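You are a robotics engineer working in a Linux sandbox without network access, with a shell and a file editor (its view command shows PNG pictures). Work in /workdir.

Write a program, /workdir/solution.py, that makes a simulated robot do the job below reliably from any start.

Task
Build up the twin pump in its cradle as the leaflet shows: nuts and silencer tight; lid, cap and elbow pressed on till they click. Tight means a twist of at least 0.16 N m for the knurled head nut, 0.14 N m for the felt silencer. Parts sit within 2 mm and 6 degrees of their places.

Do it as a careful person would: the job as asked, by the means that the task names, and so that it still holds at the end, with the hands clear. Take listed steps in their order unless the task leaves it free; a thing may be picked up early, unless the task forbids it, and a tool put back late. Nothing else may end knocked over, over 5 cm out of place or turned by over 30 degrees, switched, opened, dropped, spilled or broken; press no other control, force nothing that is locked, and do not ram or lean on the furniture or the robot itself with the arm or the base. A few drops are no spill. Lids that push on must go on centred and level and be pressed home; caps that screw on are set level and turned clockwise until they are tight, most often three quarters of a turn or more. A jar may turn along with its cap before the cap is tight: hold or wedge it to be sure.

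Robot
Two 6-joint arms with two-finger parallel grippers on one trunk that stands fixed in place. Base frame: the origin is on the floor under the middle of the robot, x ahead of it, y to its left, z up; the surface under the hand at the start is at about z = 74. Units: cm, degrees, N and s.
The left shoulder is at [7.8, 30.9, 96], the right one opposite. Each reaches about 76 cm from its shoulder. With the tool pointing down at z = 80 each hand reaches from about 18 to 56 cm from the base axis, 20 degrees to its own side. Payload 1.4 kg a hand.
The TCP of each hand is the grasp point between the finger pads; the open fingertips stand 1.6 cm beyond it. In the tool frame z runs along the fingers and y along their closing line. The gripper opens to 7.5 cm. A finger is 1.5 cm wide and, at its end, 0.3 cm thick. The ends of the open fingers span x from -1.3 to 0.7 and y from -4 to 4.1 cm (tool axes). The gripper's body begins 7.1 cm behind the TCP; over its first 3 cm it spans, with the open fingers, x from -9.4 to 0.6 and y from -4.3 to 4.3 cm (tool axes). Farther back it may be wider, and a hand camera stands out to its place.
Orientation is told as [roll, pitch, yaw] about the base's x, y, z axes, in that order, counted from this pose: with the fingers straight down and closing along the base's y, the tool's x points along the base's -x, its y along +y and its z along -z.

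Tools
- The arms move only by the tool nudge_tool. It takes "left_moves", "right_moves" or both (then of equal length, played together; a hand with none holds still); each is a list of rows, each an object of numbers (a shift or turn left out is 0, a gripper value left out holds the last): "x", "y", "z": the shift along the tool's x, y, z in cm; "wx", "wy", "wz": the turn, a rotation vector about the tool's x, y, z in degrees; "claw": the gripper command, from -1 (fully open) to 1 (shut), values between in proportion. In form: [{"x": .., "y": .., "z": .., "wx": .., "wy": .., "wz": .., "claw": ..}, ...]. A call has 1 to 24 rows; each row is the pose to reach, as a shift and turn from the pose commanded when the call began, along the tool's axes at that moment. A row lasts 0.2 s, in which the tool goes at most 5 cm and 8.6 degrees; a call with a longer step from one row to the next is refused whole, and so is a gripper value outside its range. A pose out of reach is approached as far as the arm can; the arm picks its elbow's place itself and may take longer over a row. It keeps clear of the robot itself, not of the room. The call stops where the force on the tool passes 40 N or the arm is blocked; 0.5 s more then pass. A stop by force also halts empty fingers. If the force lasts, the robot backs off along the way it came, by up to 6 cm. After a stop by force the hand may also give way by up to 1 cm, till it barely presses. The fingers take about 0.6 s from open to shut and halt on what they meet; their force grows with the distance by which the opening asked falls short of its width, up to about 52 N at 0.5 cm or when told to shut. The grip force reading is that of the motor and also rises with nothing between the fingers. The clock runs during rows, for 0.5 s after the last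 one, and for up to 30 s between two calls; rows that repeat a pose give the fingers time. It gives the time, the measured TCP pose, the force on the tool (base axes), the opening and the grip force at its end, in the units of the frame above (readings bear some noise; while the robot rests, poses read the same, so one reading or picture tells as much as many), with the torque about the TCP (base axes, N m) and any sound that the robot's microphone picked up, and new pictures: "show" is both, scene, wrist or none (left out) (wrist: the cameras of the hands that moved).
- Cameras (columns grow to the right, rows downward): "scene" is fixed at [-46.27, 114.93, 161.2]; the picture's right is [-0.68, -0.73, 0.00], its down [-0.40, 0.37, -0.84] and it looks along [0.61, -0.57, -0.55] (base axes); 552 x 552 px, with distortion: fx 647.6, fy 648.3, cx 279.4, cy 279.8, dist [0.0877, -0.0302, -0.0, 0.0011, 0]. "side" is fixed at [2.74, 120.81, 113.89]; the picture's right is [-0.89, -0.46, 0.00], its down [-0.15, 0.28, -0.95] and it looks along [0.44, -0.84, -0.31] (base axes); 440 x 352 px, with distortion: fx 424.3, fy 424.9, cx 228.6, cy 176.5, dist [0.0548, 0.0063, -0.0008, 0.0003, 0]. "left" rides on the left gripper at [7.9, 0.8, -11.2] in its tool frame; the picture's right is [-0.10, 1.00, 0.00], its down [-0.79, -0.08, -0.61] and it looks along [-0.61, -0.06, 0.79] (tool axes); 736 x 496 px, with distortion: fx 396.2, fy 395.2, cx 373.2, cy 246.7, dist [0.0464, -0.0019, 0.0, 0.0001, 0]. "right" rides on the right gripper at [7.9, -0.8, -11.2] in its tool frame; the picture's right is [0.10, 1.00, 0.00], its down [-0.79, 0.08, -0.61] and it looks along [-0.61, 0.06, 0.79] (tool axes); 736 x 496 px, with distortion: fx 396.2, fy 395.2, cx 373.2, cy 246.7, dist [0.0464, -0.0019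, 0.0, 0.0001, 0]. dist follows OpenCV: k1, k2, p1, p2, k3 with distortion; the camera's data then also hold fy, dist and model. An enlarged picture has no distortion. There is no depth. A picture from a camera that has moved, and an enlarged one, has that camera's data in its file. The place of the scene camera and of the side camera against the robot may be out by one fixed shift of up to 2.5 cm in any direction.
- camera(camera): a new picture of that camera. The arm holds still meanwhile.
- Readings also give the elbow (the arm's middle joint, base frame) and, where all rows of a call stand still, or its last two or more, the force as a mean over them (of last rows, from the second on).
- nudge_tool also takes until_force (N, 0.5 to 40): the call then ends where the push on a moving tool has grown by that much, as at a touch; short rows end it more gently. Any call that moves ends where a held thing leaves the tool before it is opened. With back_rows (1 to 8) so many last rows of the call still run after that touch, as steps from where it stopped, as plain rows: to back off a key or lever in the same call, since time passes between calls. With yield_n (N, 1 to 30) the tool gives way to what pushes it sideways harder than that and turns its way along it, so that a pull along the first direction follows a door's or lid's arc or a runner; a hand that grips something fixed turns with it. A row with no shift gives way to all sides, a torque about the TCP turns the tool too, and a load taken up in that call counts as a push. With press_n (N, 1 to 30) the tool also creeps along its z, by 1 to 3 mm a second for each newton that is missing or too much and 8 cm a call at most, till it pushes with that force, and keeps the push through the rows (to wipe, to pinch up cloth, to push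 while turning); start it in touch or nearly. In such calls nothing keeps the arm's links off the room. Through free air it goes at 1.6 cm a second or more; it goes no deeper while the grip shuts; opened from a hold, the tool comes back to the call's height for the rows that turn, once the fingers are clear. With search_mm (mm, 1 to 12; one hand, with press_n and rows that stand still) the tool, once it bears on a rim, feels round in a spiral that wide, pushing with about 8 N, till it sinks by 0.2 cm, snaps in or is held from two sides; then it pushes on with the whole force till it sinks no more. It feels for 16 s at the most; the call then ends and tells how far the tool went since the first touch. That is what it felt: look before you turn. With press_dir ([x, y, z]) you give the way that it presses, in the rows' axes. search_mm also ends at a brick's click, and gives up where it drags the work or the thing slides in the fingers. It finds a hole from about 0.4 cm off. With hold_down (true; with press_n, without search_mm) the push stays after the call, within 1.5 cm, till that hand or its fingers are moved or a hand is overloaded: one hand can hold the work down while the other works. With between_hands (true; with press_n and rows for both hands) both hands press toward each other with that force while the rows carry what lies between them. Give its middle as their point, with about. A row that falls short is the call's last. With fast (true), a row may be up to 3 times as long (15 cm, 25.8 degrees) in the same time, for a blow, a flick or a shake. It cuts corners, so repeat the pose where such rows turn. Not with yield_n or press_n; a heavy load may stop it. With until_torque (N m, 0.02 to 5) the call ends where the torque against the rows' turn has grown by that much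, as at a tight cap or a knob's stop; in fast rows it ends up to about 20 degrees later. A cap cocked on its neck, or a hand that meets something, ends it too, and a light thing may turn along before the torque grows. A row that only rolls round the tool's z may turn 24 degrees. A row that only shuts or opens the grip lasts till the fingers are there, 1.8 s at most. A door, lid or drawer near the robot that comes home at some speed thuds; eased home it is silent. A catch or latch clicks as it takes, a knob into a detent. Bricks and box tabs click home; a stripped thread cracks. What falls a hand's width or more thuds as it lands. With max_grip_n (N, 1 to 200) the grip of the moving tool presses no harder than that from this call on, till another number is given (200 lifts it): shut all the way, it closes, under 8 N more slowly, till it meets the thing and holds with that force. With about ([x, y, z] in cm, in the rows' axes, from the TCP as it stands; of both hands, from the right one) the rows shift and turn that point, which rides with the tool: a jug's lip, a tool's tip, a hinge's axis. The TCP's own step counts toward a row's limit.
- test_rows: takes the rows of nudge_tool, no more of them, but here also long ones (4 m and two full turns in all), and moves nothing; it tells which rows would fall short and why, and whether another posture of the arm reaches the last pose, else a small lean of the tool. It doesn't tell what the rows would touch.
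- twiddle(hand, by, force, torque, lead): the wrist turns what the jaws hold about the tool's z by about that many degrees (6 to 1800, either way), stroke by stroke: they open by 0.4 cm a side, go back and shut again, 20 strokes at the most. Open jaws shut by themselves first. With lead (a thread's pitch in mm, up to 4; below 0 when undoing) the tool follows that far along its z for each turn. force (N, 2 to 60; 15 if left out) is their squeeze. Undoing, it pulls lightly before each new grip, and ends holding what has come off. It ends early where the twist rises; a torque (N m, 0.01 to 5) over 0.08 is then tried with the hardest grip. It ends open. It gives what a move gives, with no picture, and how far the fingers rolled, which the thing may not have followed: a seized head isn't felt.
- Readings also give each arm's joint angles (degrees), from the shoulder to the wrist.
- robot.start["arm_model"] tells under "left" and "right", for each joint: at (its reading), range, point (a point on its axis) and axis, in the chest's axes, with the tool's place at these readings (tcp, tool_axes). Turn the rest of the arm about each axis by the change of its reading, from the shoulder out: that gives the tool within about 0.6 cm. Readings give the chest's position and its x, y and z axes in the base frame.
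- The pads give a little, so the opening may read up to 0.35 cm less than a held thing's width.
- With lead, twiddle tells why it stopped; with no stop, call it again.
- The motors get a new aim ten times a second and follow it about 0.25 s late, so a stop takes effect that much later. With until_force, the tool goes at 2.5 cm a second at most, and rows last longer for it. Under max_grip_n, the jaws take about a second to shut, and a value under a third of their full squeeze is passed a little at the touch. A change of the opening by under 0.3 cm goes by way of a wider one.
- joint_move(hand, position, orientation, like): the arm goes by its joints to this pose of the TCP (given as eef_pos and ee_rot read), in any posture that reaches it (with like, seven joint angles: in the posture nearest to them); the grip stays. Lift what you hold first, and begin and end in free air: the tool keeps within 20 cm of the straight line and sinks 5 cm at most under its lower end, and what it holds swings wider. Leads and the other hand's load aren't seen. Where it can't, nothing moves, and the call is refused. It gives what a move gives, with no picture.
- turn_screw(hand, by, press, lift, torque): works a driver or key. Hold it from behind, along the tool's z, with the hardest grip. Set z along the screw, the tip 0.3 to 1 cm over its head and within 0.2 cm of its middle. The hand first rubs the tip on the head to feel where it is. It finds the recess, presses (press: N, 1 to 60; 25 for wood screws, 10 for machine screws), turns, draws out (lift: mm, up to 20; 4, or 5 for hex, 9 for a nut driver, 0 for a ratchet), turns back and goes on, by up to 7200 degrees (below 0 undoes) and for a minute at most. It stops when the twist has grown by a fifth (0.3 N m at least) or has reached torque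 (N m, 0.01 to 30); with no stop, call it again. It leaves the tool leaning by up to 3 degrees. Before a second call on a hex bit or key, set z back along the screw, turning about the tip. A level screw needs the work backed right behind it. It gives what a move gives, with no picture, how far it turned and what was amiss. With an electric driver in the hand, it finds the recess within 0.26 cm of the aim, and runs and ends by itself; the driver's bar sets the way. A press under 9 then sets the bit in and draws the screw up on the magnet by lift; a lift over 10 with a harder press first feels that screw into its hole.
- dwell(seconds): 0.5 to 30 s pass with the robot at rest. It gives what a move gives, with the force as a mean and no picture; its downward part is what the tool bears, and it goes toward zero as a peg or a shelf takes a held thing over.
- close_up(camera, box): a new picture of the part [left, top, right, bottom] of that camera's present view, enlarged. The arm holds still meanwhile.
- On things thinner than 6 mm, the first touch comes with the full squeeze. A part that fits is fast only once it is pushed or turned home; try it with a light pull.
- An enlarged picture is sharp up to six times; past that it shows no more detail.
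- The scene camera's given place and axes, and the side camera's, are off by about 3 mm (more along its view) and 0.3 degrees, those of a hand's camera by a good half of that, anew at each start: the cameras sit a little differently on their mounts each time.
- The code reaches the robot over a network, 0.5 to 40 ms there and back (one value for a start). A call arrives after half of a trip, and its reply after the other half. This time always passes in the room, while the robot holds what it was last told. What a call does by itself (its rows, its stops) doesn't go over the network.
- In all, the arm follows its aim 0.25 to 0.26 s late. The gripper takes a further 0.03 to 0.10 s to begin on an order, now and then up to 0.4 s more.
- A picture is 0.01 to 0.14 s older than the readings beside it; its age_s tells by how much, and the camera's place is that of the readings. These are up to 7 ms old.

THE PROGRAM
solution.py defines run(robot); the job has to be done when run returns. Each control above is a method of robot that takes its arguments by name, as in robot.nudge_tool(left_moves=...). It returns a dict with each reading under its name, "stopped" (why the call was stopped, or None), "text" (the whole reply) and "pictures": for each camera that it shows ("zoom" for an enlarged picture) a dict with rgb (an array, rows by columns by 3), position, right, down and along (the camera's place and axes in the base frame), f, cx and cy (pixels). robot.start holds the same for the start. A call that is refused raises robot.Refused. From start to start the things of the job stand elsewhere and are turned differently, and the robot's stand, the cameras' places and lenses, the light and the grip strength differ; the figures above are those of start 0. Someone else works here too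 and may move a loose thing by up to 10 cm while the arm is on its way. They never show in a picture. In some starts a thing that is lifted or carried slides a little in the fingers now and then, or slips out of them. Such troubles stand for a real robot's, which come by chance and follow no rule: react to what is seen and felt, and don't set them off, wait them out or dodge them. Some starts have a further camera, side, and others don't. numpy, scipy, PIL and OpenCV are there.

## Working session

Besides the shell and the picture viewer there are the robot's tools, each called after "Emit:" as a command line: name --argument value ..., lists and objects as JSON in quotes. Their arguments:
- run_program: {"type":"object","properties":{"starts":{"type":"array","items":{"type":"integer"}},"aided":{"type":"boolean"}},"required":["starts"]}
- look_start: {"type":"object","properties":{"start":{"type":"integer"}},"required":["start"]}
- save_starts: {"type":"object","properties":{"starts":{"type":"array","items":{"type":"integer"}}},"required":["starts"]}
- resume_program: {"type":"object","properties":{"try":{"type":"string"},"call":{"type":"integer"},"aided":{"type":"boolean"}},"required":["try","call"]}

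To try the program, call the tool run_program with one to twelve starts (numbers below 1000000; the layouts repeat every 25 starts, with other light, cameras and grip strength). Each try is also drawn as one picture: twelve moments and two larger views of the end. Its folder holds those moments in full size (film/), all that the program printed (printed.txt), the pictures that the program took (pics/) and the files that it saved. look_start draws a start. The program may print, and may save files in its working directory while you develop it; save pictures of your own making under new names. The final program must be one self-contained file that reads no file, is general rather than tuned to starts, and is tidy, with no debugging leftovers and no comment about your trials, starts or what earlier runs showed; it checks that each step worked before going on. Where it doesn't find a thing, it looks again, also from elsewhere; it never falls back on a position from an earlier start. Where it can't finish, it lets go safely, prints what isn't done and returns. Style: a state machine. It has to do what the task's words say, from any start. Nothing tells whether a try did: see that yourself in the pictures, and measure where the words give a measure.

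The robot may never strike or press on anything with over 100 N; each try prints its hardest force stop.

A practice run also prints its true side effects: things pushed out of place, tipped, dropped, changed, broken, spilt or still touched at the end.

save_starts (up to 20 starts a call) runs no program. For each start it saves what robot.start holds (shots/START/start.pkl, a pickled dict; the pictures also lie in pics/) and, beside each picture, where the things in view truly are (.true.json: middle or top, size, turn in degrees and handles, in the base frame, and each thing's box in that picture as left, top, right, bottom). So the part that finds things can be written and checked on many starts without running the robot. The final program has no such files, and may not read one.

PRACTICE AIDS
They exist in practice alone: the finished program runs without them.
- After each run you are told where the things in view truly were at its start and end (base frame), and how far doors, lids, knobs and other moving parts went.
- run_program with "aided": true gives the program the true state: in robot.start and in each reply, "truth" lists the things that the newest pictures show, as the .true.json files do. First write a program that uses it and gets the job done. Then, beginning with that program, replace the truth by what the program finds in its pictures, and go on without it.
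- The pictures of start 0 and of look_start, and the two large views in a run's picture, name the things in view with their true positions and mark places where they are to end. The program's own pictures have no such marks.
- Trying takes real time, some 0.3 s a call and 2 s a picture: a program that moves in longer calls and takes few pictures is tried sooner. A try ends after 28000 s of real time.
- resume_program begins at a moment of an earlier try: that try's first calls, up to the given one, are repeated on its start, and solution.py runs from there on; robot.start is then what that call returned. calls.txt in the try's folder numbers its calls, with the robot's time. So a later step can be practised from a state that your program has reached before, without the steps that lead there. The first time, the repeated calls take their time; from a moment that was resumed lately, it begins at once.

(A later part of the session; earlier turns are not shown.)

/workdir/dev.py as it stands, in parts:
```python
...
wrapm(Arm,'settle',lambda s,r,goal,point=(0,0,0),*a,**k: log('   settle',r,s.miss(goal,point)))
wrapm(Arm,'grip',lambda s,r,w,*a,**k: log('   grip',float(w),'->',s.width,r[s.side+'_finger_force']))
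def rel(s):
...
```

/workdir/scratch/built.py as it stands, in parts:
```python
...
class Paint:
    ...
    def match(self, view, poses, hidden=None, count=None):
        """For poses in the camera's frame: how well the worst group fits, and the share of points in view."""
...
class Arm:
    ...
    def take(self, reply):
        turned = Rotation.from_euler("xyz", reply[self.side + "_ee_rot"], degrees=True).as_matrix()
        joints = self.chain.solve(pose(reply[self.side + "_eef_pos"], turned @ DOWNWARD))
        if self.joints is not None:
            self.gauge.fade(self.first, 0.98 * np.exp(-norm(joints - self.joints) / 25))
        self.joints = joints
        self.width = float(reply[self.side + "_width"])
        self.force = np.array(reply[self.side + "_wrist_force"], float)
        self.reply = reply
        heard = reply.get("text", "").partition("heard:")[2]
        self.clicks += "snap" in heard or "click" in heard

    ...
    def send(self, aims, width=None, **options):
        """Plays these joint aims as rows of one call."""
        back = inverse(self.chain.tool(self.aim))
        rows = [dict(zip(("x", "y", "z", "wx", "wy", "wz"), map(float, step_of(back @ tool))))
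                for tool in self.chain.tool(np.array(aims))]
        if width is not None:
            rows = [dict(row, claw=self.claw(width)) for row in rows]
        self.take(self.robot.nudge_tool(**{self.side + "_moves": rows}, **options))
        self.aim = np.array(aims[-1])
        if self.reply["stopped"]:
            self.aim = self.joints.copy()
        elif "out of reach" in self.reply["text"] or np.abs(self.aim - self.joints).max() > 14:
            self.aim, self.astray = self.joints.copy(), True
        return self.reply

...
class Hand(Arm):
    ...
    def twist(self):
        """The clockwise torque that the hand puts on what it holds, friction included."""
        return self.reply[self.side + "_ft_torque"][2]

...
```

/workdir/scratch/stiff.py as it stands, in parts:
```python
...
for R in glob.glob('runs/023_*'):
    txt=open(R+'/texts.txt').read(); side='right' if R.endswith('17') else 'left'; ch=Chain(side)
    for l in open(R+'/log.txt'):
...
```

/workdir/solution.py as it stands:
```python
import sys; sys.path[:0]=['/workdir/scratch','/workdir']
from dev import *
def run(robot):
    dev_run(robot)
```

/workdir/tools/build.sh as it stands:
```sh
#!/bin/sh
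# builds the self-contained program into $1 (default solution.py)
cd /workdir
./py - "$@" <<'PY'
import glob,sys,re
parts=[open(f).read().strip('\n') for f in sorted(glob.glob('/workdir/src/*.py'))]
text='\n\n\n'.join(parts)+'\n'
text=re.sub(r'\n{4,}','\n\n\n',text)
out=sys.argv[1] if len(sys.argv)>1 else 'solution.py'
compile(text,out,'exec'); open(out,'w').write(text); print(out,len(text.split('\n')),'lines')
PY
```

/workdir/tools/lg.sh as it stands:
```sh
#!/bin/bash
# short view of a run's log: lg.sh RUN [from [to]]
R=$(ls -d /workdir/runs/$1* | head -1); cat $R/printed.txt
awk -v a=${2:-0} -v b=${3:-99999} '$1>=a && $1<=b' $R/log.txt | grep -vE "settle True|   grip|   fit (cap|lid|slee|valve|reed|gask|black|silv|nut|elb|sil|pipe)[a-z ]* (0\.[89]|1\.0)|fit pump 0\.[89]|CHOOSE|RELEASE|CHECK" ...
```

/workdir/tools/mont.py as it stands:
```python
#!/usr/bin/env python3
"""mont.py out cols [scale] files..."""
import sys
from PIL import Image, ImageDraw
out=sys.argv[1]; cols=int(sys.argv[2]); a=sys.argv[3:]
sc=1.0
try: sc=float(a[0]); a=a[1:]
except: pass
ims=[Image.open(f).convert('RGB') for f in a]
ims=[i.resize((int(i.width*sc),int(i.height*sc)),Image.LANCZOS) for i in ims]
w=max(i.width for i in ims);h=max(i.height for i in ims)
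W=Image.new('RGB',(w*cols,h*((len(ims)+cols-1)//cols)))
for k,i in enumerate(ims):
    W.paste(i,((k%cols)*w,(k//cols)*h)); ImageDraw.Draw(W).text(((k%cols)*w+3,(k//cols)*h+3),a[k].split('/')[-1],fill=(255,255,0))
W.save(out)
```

```bash
cd /workdir && R=runs/026_start8; cat > tools/tx.py <<'EOF'
"""tx.py RUN from to [side]: compact view of replies"""
import sys,glob,re
R=sorted(glob.glob('/workdir/runs/%s*'%sys.argv[1]),key=len)[0]; a,b=int(sys.argv[2]),int(sys.argv[3])
for blk in re.split(r'(?m)^#(?=\d+ )',open(R+'/texts.txt').read())[1:]:
    n=int(blk.split()[0])
    if a<=n<=b:
        L=blk.strip().split('\n'); side=sys.argv[4] if len(sys.argv)>4 else 'left' if 'left' in L[0] else 'right'
        d=dict(l.split(': ',1) for l in L[1:] if ': ' in l)
        rest=[l for l in L[1:] if not re.match(r'(left_|right_|time_s|chest)',l)]
        print(L[0].replace('nudge_tool ','').replace("_moves'",'').replace("'",''),d['time_s'],*[d[side+'_'+k] for k in('eef_pos','ee_rot','wrist_force')],'tz',d[side+'_ft_torque'].split(',')[2][:-1],'w',d[side+'_width'],d[side+'_finger_force'],' | '.join(rest)[:300])
EOF
./py tools/tx.py 026_start8 1774 1792; sed -n 1778,1786p $R/calls.txt | cut -c1-300; ./py tools/mont.py scratch/m.png 2 0.8 $R/ov/1783_pump.jpg $R/ov/1783_silencer.jpg $R/ov/1792_pipe.jpg $R/ov/1829_pump.jpg
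```

```text
1774 {right: 1} 2572.9 [43.0, -21.72, 95.29] [2.1, -10.2, 123.7] [6.2, 0.4, 3.1] tz  0.09 w 4.75 0.0 right joints allow a turn about the tool's z of: [80.0, 0.0] | stops so far: 2, the hardest at 40 N
1775 {right: 1} 2573.7 [42.98, -21.94, 95.38] [2.5, -9.9, 123.5] [-5.7, -1.5, -4.6] tz  -0.05 w 4.75 0.1 right joints allow a turn about the tool's z of: [70.0, 0.0] | stops so far: 2, the hardest at 40 N
1776 {right: 1} 2574.6 [43.0, -21.76, 95.38] [2.3, -9.9, 123.7] [-2.6, -1.8, 0.7] tz  0.07 w 3.08 55.2 right joints allow a turn about the tool's z of: [70.0, 0.0] | stops so far: 2, the hardest at 40 N
1777 {right: 17, fast: True, until_torque: 0.25} 2576.1 [43.22, -21.92, 95.4] [2.6, -8.8, 101.1] [-0.1, 0.6, 0.4] tz  0.02 w 3.08 55.2 right joints allow a turn about the tool's z of: [210.0, -30.0] | stops so far: 2, the hardest at 40 N | stopped in row 3 (right hand): the torque grew by the amount asked; the commanded pose is now the measured one
1778 {right: 2, fast: False} 2577.1 [43.46, -21.94, 95.4] [3.7, -8.3, 98.4] [-1.5, -2.0, 2.9] tz  0.94 w 3.08 55.1 right joints allow a turn about the tool's z of: [200.0, -30.0] | stops so far: 2, the hardest at 40 N
1779 {right: 2} 2578.0 [43.47, -21.94, 95.41] [4.0, -8.3, 98.6] [-7.6, -1.9, -0.5] tz  0.18 w 3.08 55.2 right joints allow a turn about the tool's z of: [210.0, -30.0] | stops so far: 2, the hardest at 40 N
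1780 {right: 1} 2578.9 [43.41, -21.92, 95.43] [4.1, -8.2, 97.7] [-5.1, -1.7, -1.2] tz  0.08 w 4.75 0.1 right joints allow a turn about the tool's z of: [210.0, -30.0] | stops so far: 2, the hardest at 40 N
1781 {right: 3} 2580.2 [43.31, -22.03, 97.19] [5.5, -8.1, 97.4] [-0.2, 0.7, -0.6] tz  0.02 w 4.75 0.0 right joints allow a turn about the tool's z of: [0.0, -30.0] | stops so far: 2, the hardest at 40 N
1782 {right: 1} 2581.1 [43.32, -21.99, 97.17] [5.4, -8.1, 97.4] [-1.7, -0.4, -1.6] tz  0.03 w 6.28 0.1 right joints allow a turn about the tool's z of: [0.0, -30.0] | stops so far: 2, the hardest at 40 N
1784 {right: 12} 2589.0 [37.26, -19.96, 98.5] [-17.8, 10.3, 94.3] [-3.8, -3.2, -1.4] tz  0.06 w 3.08 55.1 right joints allow a turn about the tool's z of: [190.0, -50.0] | stops so far: 3, the hardest at 49 N | stopped in row 11 (right hand): the force on the tool passed its limit at 49 N (the readings are from after the stop); the commanded pose is now the measured one
1785 {left: 2} 2589.9 [22.19, 52.45, 102.75] [0.7, -6.4, 49.3] [1.0, 0.6, -0.3] tz  0.03 w 7.11 0.0 left joints allow a turn about the tool's z of: [120.0, -130.0] | stops so far: 3, the hardest at 49 N
1786 {left: 2} 2591.4 [22.19, 52.44, 102.75] [0.7, -6.4, 49.3] [0.7, -0.9, 0.4] tz  0.05 w 7.47 0.0 left joints allow a turn about the tool's z of: [120.0, -130.0] | stops so far: 3, the hardest at 49 N
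1787 {right: 2} 2592.3 [37.42, -19.9, 98.53] [-17.0, 11.0, 94.2] [-1.8, -3.1, -1.0] tz  0.16 w 3.08 55.1 right joints allow a turn about the tool's z of: [190.0, -50.0] | stops so far: 3, the hardest at 49 N
1788 {right: 2} 2593.5 [37.36, -20.0, 98.4] [-16.8, 11.4, 93.6] [-1.6, -1.3, 0.4] tz  0.06 w 4.29 0.7 right joints allow a turn about the tool's z of: [190.0, -50.0] | stops so far: 3, the hardest at 49 N
1789 {right: 10} 2595.9 [37.18, -20.46, 106.53] [-12.5, 13.5, 93.5] [-3.9, -2.5, -4.1] tz  0.04 w 4.27 0.0 right hand out of reach, approached as far as the arm can: row 9 (row 9: joint 4 at its end (1 is at the shoulder); short by 1.1 cm and 0.0 degrees) | right joints allow a turn about the tool's z of: [10.0, -50.0] | stops so far: 3, the hardest at 49 N
1790 {right: 7} 2600.6 [29.38, -26.9, 87.0] [5.2, 31.1, 92.7] [0.6, 0.4, 2.6] tz  0.06 w 2.49 0.0 right joints allow a turn about the tool's z of: [180.0, -60.0] | stops so far: 3, the hardest at 49 N
1791 joint_move {hand: right, position: [29.631979119517915, -27.320388180109916, 86.65411610941352], orientation: [4.682244884138447, 32.229956513162, 92.7044148525111], like: [32.5, 20.4, 0.0, 119.7, 61.3, 113.7, -54.2]} 2601.3 [29.54, -27.08, 86.88] [4.9, 31.6, 92.6] [-0.8, 1.3, 1.9] tz  -0.06 w 2.49 0.1 stops so far: 3, the hardest at 49 N
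1778 2577.1 s nudge_tool
1779 2578.0 s nudge_tool
1780 2578.9 s nudge_tool
1781 2580.2 s nudge_tool
1782 2581.1 s nudge_tool
1783 2581.1 s close_up
1784 2589.0 s nudge_tool
1785 2589.9 s nudge_tool
1786 2591.4 s nudge_tool
```

View /workdir/scratch/m.png

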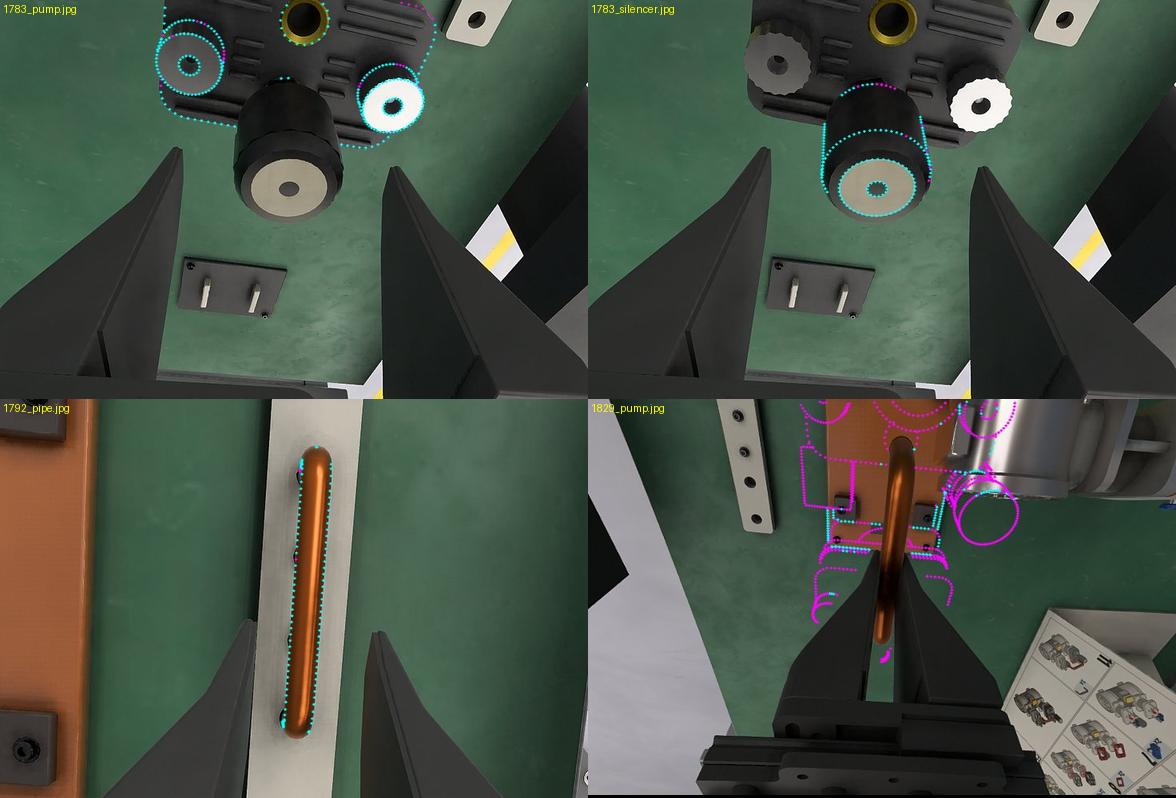

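```bash
cd /workdir; grep -n "APPROACH pipe" runs/026_start2/log.txt | head -3;  tools/lg.sh 026_start2 | awk '/APPROACH pipe/{f=1} f' | head -70 | cut -c1-200
```

```text
1499:1557 2145.2 APPROACH pipe left pipe at [29.4 20.5] tilt 20 cost 1.5 -> seat cpu 223
1554:1624 2220.6 APPROACH pipe left pipe at [45.8 41.2] tilt 0 cost 0.9 -> seat cpu 233
1566:1634 2241.2 APPROACH pipe left pipe at [42.6 41.9] tilt 10 cost 1.2 -> seat cpu 241
1557 APPROACH pipe left pipe at [29.4 20.5] tilt 20 cost 1.5 -> seat 
1559 TAKE pipe 
1569 settle False [-0.13 0.11 -0.07 0.05 0.35 -0.12]
1572 BRING pipe 
1574 fit pipe 0.75 81 [-0.01 0.14 -0.06 0.73 0.05 0.26]
1574 hold [0.02 0.62 -0. 3.08 -0.89 0.75]
1574 INSERT pipe 
1582 fit pipe 0.59 81 [0. -0.06 0.02 0.23 -0. -0.33]
1582 fit pipe 0.76 65 [0.02 0.91 0.4 -13.29 -0.24 -0.28]
1582 hold [0.02 1.51 0.45 -10.21 -1.21 0.36]
1582 fit pump 0.71 755 [0.01 -0.08 -0.03 -0.16 0.08 -0.21]
1588 settle False [0.01 0.77 -0.53 1.23 0.44 0.32]
1589 fit pipe 0.39 80 [0. 0.09 0.01 -0.03 -0.74 -0.14]
1589 fit pipe 0.38 76 [-0.04 0.81 0.96 -3.65 0.69 0.51]
1589 TROUBLE insert
1589 RECOVER pipe 
1590 bear [0. 0. 0.] [-0.02 -1.03 18.5 -1.65 -0.55 179.63] [-5.5 -0.7 -2.1] 3
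1592 bear [0. 0. 0.] [22. -51.94 101.25] [2. -1.9 1.2] 0
1593 BRING pipe 
1595 fit pipe 0.64 49 [-0.01 0.14 0.04 0.51 0.38 0.12]
1595 fit pipe 0.74 73 [0.09 0.18 -0.63 -10.93 0.48 -1.06]
1595 hold [0.12 1.58 -0.21 -21.12 -0.86 -0.85]
1595 fit pump 0.79 726 [-0.06 0.18 -0.13 0.17 0.07 -0.1 ]
1595 INSERT pipe 
1598 settle False [-1.11 0.45 -1.1 1.09 3.65 1.06]
1605 settle False [0.2 1.24 -0.26 2.22 -0.03 1.01]
1606 fit pipe 0.18 61 [0.07 0.03 0.11 0.46 0.65 -1.25]
1606 fit pipe 0.16 32 [-0. -0.17 0.59 -11.2 0.13 0.18]
1606 TROUBLE insert
1606 RECOVER pipe 
1607 bear [0. 0. 0.] [-0.09 -1.63 18.28 -3.03 -0.32 178.89] [-5. -2.7 1.4] 3
1609 bear [0. 0. 0.] [21.98 -51.94 101.22] [0.8 -1.6 0.7] 0
1610 SET_DOWN pipe 
1613 fit pipe 0.31 57 [0.1 0.01 -0.08 -0.27 -0.28 -1.75]
1613 fit pipe 0.46 40 [0.04 0.15 0.35 -4.58 -0.27 -0.87]
1613 hold [0.15 1.85 0.06 -25.7 -1.25 -1.71]
1617 settle False [0.05 -0.41 -0.09 -0.6 0.52 -0.45]
1618 sink 0.39 0.00 [2.18 20.34 0.41 0.74 -1.13 -79.61] [-6.9 -0.4 11.7] 3
1619 sink 0.37 0.02 [2.29 20.33 0.39 0.78 -1.52 -79.7 ] [-6.8 -0.9 14.6] 3
1620 bear [-0. -0. -2.] [2.24 20.48 0.44 0.94 -1.6 -79.4 ] [1.1 0.4 2. ] 3
1621 bear [0. 0. 0.] [2.38 20.36 0.52 1.03 -1.89 -79.55] [1.1 0.5 0.3] 3
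1624 APPROACH pipe left pipe at [45.8 41.2] tilt 0 cost 0.9 -> seat 
1626 fit pipe 0.33 133 [0.37 -0.89 -0.01 -0.1 -0.21 4.55]
1626 see False [45.79 41.15 74. ] -79.65 tips [45.66 40.92 84.56]
1628 scan 0
1630 scan 0
1632 scan 0
1634 fit pump 0.00 0 [0. 0. 0. 0. 0. 0.]
1634 scan 1
1634 APPROACH pipe left pipe at [42.6 41.9] tilt 10 cost 1.2 -> seat 
1636 fit pipe 0.41 138 [1.21 0.76 0.01 -0.07 0.1 -0.35]
1636 see False [42.56 41.95 74.3 ] -78.49 tips [42. 41.94 84.8 ]
1638 scan 0
1640 scan 0
1642 scan 1
1642 APPROACH pipe left pipe at [43.1 40.9] tilt 0 cost 2.4 -> seat 
1644 fit pipe 0.52 137 [0.68 0.52 -0. 0.09 -0.02 0.59]
1644 see False [43.08 40.85 74.3 ] -79.43 tips [43.24 40.9 85.17]
1646 scan 0
1648 scan 0
1650 scan 1
1650 APPROACH pipe left pipe at [42.8 41.2] tilt 10 cost 2.6 -> seat 
1652 fit pipe 0.42 96 [0.69 -0.95 -0.04 -0.05 -0.28 -2.17]
1652 see False [42.82 41.22 74.3 ] -79.08 tips [42.42 41.14 85.18]
1654 scan 1
1654 APPROACH pipe left pipe at [43. 40.9] tilt 0 cost 3.8 -> seat 
1656 fit pipe 0.45 139 [0.68 0.49 -0.01 -0.07 0.18 -2.58]
1656 see False [42.96 40.9 74.3 ] -78.95 tips [42.86 40.82 85.15]
1658 scan 0
1660 scan 1
```

```bash
cd /workdir && cat src/c_parts.py | sed -n 1,175p
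```

```text
# ---------------------------------------------------------------- the hand, the pump and its parts

def camera_mount(side):
    """The hand camera's pose in the tool frame, as built."""
    mirror = 1 if side == "left" else -1
    axes = [[-0.0985 * mirror, 0.9951, 0], [-0.7874, -0.078 * mirror, -0.6116], [-0.6085, -0.0608 * mirror, 0.7912]]
    return pose([7.9, 0.8 * mirror, -11.25], Rotation.from_matrix(np.transpose(axes)).as_matrix())


def hand_balls(side, width):
    """Centres and radii of balls that fill the hand, in the tool frame. The fingers' ends come first."""
    balls = []
    for z, back, thick in ((1.3, -0.8, 0.32), (0.7, -1.3, 0.42), (0.0, -1.8, 0.53), (-0.8, -2.4, 0.65),
                           (-1.7, -3.1, 0.9), (-2.7, -3.9, 1.3), (-3.9, -4.9, 1.8), (-5.4, -7.8, 2.4)):
        radius = thick / 2
        for x in np.linspace(0.65 - radius, back + radius, int((0.65 - back - thick) / max(radius, 0.45)) + 2):
            balls += [(x, sign * (width / 2 + radius), z, radius + 0.02 * (1.3 - z)) for sign in (-1, 1)]
    reach = max(4.4, width / 2 + 2.6) - 1.1
    balls += [(x, y, -7.9, 1.6) for x in np.linspace(-8.3, 0.1, 5) for y in np.linspace(-reach, reach, 5)]
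    balls += [(-4.4, 0, z, 3.5) for z in (-11, -14, -17, -20)] + [(-8.2, 0, -10.5, 2.2)]
    camera = camera_mount(side) @ [0, 0, -1.2, 1]
    balls += [(*np.interp(k, [0, 7], [0, 1]) * (camera[:3] - [-1, 0, -13]) + [-1, 0, -13], 1.0) for k in range(7)]
    balls.append((*camera[:3], 1.75))
    balls = np.array(balls)
    return balls[:, :3], balls[:, 3]


def hand_cover(width):
    """The solids of the hand that stand in its camera's view, in the tool frame."""
    shape = Shape()
    finger = np.array([(0.6, 0, 1.55), (-0.8, 0, 1.4), (0.6, 0.33, 1.55), (-0.8, 0.33, 1.4), (0.72, 0, -6),
                       (0.72, 2.4, -5.4), (-4.8, 0, -3.8), (-7.8, 0, -5.6), (-7.8, 2.4, -5.6)]) + [0, width / 2, 0]
    shape.solid(finger[:7].tolist() + [(-4.8, width / 2 + 2.0, -5.6)]).solid(finger[4:])
    shape.solid((finger[:7] * [1, -1, 1]).tolist() + [(-4.8, -width / 2 - 2.0, -5.6)]).solid(finger[4:] * [1, -1, 1])
    return shape.prism(outline(10.6, 11 + 0.4 * width, 0, (-4.1, 0)), -10, -6.4)


def finger_shape(side, width):
    """The edges of the fingers and their carriages, in the tool frame."""
    mirror, half = 1 if side == "left" else -1, width / 2
    shape = Shape()
    for sign in (-1, 1):
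        back = (-4.743, 0.096, -3.788) if sign < 0 and half > 3 else (-3.553, 0.064, -2.256)
        for corners in ([(0.587, 0.296, 1.379), (0.649, 0.722, -1.274)], [(0.649, 0.722, -1.274), (0.719, 2.325, -5.353)],
                        [(0.437, -0.012, 1.479), (-0.777, -0.012, 1.32)], [(-0.777, -0.012, 1.32), back],
                        [(0.587, 0.03, 1.479), (0.587, 0.15, 1.479)], [(0.587, 0.15, 1.479), (0.587, 0.27, 1.479)]):
            shape.line((np.array(corners) + [0, half, 0]) * [1, sign * mirror, 1])
    shape.line([(1.145, mirror * (-half - 0.4), -6.574), (1.145, mirror * (-half - 2.0), -6.574)])
    return shape.line([(1.119, mirror * max(half - 3.1, 0.5 - half), -6.756), (1.119, mirror * (half - 0.6), -6.756)])


def leaflet_shape():
    corners = [(0, -21, 1.0), (0, 21, 1.0), (14.9, 21, 27.0), (14.9, -21, 27.0)]
    shape = Shape(0.8)
    for k in range(4):
        shape.line([corners[k - 1], corners[k]])
    return shape.solid(corners + [(x, y, 0) for x in (0, 22) for y in (-21, 21)])



PLAN = outline(8.8, 5.6, 1.02)
BANKS, STUDS = (6.0, -6.0), (3.4, -3.4)


def pump_shape():
    """The bare pump in its cradle. The origin is at the height BED; the capacitor's cup lies toward +x."""
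    shape = Shape(0.3).prism(outline(12.4, 22), -0.3, 0.77).loop(outline(12.4, 22), 0.77)
    shape.solid([(x, y, z) for x, z in circle(4.3, (0, 5.6), 16) for y in (-9.6, 9.6)])
    for y in BANKS:
        shape.prism(PLAN + [0, y], 10.1, 10.7).loop(PLAN + [0, y], 10.7).ring(1.87, 10.7, (0, y))
        shape.prism(circle(2.18, (0, y), 20), 12.3, 13.0)
        shape.ring(2.184, 12.99, (0, y)).ring(1.93, 13.25, (0, y)).ring(0.387, 13.615, (0, y))
        for x in STUDS:
            shape.column(0.294, 11.0, 17.9, (x, y)).prism(circle(0.16, (x, y), 8), 17.9, 18.3).ring(0.164, 18.32, (x, y))
            shape.ring(0.462, 0.98, (np.sign(x) * 5.2, np.sign(y) * 10.0))
            shape.loop(outline(2.6, 2.58, 0, (np.sign(x) * 4.13, y)), 1.7)
    shape.post(1.822, (6, 0, 7.4), (6, 0, 10.06)).prism(circle(1.82, (6, 0), 20), 7.2, 9.85)
    shape.ring(1.822, 10.06, (6, 0)).ring(1.57, 9.85, (6, 0))
    shape.prism(outline(3.4, 4.0, 0, (-4.5, 0)), 7.0, 9.5).prism(outline(2.87, 3.43, 0, (-4.5, 0)), 9.0, 10.09)
    shape.loop(outline(2.87, 3.43, 0, (-4.5, 0)), 10.09).loop(outline(1.034, 2.416, 0, (-4.5, 0)), 10.37)
    for y in (-0.8, 0, 0.8):
        shape.ring(0.223, 10.51, (-4.5, y))
    return shape


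def capacitor_shape():
    shape = Shape(0.2).column(1.5, 0, 6.35).ring(1.5, 0.05).ring(1.41, 6.35).ring(1.2, 6.39)
    return shape.ring(1.51, 2.92).ring(1.51, 4.3)


def lid_shape():
    top = outline(3.4, 4.0, 0.15)
    return Shape(0.2, 7.0).prism(top, 0, 1.08).loop(top, 1.08).loop(outline(3.4, 4.0, 0.4), 0)


def cap_shape():
    return Shape(0.15).column(1.775, 0, 1.88).ring(1.775, 0).ring(1.76, 1.88)


def sleeve_shape():
    return Shape(0.25).column(2.5, 0, 3.2).ring(2.5, 0).ring(2.47, 3.2).ring(2.35, 3.2)


def plate_shape():
    shape = Shape(0.25).block(PLAN, 0, 0.98)
    for sign in (-1, 1):
        shape.ring(0.33, 0.98, (3.4 * sign, 0)).ring(0.33, 0.98, (0, 1.1 * sign))
        shape.post(0.19, (sign, 0, 1.1), (sign, 0, 1.45))
    return shape


def reed_shape():
    shape = Shape(0.15).block(outline(3.41, 1.2, 0.31), 0, 0.77).loop(outline(0.8, 2.81, 0.39), 0.19)
    return shape.prism(outline(0.9, 2.9, 0.4, corners=3), 0, 0.15).ring(0.25, 0.77, (1, 0)).ring(0.25, 0.77, (-1, 0))


def gasket_shape():
    shape = Shape(0.25).loop(PLAN, 0).loop(PLAN, 0.29).loop(outline(4.76, 3.57, 0.4), 0.29)
    for sign in (-1, 1):
        shape.prism(PLAN[PLAN[:, 0] * sign > 0].tolist() + [(2.38 * sign, 2.8), (2.38 * sign, -2.8)], 0, 0.29)
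        shape.prism(outline(6, 1.0, 0, (0, 2.3 * sign)), 0, 0.29).ring(0.36, 0.29, (3.4 * sign, 0))
    return shape


def head_shape():
    """A cylinder head; its brass port lies toward -y."""
    shape = Shape(0.25).block(PLAN, 0, 2.19).ring(0.333, 2.19, (3.4, 0)).ring(0.333, 2.19, (-3.4, 0))
    return shape.ring(0.78, 2.2, (0, -1.6)).ring(0.76, 2.2, (0, 1.2))


def nut_shape():
    shape = Shape(0.12).column(1.04, 0.42, 1.4).ring(1.04, 0.42).ring(1.02, 1.4).ring(0.322, 1.4)
    return shape.prism(circle(0.75, corners=10), 0, 0.42)


def elbow_shape():
    """The push-in elbow; its collar points toward -y."""
    def hoop(radius, y, corners=48):
        return np.insert(circle(radius, (0, 2.02), corners), 1, y, axis=1)
    shape = Shape(0.12).block(outline(1.556, 1.556, 0.21), 0.73, 2.73).column(0.49, 0, 0.73)
    for x, y in outline(1.45, 1.45):
        shape.line([(x, y, 0.85), (x, y, 2.6)])
    shape.post(0.67, (0, -0.78, 2.02), (0, -1.86, 2.02)).post(0.74, (0, -1.86, 2.02), (0, -2.12, 2.02))
    shape.line(hoop(0.74, -1.86), True).line(hoop(0.74, -2.12), True).line(hoop(0.39, -2.12), True)
    return shape.solid(np.r_[hoop(0.74, -1.86, 16), hoop(0.74, -2.12, 16)]).solid(
        np.r_[hoop(0.67, -0.6, 16), hoop(0.67, -1.86, 16)])


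def silencer_shape():
    shape = Shape(0.15).column(1.6, 2.48, 5.2).column(0.81, 0.7, 2.38).column(0.49, 0, 0.7)
    shape.ring(1.5, 2.38).ring(1.625, 4.99).ring(1.1, 5.6).ring(0.285, 5.6).ring(0.49, 0)
    return shape.solid(np.r_[at_height(circle(1.6, corners=20), 5.2), at_height(circle(1.3, corners=20), 5.6)])


def pipe_shape():
    """The link pipe, which runs along y. The origin is midway between the ends of its legs."""
    shape = Shape(0.2).post(0.465, (0, -3.4, 3.55), (0, 3.4, 3.55))
    shape.solid([(x, y, z) for x, z in circle(0.465, (0, 3.55), 12) for y in (-4.4, 4.4)])
    for sign in (-1, 1):
        shape.column(0.465, 0, 2.55, (0, 4.4 * sign)).ring(0.465, 0, (0, 4.4 * sign))
        bend = [(0, sign * y, z) for y, z in circle(1.0, (3.4, 2.55), 12)[:4]]
        for start, end in zip(bend, bend[1:]):
            shape.post(0.465, start, end)
    return shape


def holder_shape():
    """The bar that holds the pipe, and the pipe's bores in it, on the table."""
    shape = Shape(0.3).block(outline(3.2, 20, 0.2, corners=3), 0, 1.16)
    for y in (-8.4, -4.4, 4.4, 8.4):
        shape.ring(0.555, 1.16, (0, y))
    return shape
```

```bash
cd /workdir && R=runs/026_start2; ./py tools/mont.py scratch/m.png 3 0.6 $R/ov/1561_pipe.jpg $R/ov/1574_pipe.jpg $R/ov/1582_pipe.jpg $R/ov/1589_pipe.jpg $R/ov/1595_pipe.jpg $R/ov/1613_pipe.jpg; ls $R/ov | awk -F_ '$1>=1557 && $1<=1615' | tr '\n' ' '; ./py tools/tx.py 026_start2 1568 1582 left | cut -c1-150
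```

```text
1557_pump.jpg 1557_silencer.jpg 1559_pipe.jpg 1561_pipe.jpg 1574_pipe.jpg 1574_pump.jpg 1582_pipe.jpg 1582_pump.jpg 1589_pipe.jpg 1595_pipe.jpg 1595_pump.jpg 1606_pipe.jpg 1613_pipe.jpg 1568 {left: 1} 2160.2 [29.2, 20.98, 78.41] [-1.4, -21.7, -91.0] [5.4, 0.1, -3.4] tz  -0.09 w 2.43 0.0 left joints allow a turn about the tool's z of: 
1569 {left: 1} 2160.9 [29.21, 20.99, 78.47] [-1.2, -21.7, -91.4] [2.0, 0.1, -3.4] tz  0.12 w 2.43 0.1 left joints allow a turn about the tool's z of: 
1570 {left: 1} 2161.7 [29.05, 21.04, 78.51] [-1.7, -21.5, -91.3] [2.6, -1.0, -3.2] tz  0.07 w 1.48 0.0 left joints allow a turn about the tool's z of:
1571 {left: 1} 2162.6 [29.04, 21.03, 78.51] [-1.7, -21.5, -91.3] [0.7, 0.0, -0.2] tz  0.01 w 0.88 53.1 left joints allow a turn about the tool's z of:
1572 {left: 7} 2164.6 [29.09, 22.25, 87.21] [-1.3, -21.6, -91.0] [-4.4, -2.1, -4.5] tz  0.1 w 0.88 52.7 left joints allow a turn about the tool's z of
1573 {left: 9} 2167.4 [43.09, 20.95, 97.09] [-1.5, -22.1, -91.3] [-10.0, 0.2, -5.0] tz  -0.05 w 0.88 52.6 left joints allow a turn about the tool's z 
1575 {left: 1} 2169.0 [43.18, 21.54, 97.1] [-0.9, -18.9, -91.8] [-0.8, 0.2, -3.7] tz  -0.03 w 0.88 53.0 left joints allow a turn about the tool's z of
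1576 {left: 1} 2169.8 [43.06, 21.25, 97.21] [-0.6, -19.7, -92.9] [8.2, -0.6, 2.2] tz  0.08 w 0.88 52.7 left joints allow a turn about the tool's z of:
1577 {left: 3} 2171.0 [43.08, 21.33, 96.17] [-0.2, -19.4, -92.6] [5.7, -0.7, 2.9] tz  -0.07 w 0.88 52.8 left joints allow a turn about the tool's z of
1578 {left: 1} 2171.7 [43.11, 21.42, 96.06] [-0.5, -18.9, -92.3] [0.5, 0.8, 4.4] tz  0.0 w 0.88 53.2 left joints allow a turn about the tool's z of: [
1579 {left: 1} 2172.5 [43.09, 21.39, 96.08] [-0.5, -19.0, -92.1] [-1.6, 2.1, 2.7] tz  -0.08 w 0.88 52.6 left joints allow a turn about the tool's z of
1580 {left: 1} 2173.3 [43.1, 21.38, 96.07] [-0.7, -19.0, -92.1] [-4.7, 0.6, 0.9] tz  -0.06 w 0.88 53.2 left joints allow a turn about the tool's z of:
1581 {left: 1} 2174.0 [43.1, 21.38, 96.07] [-0.7, -19.0, -92.1] [-2.4, 1.0, 2.9] tz  -0.05 w 0.88 52.9 left joints allow a turn about the tool's z of:
```

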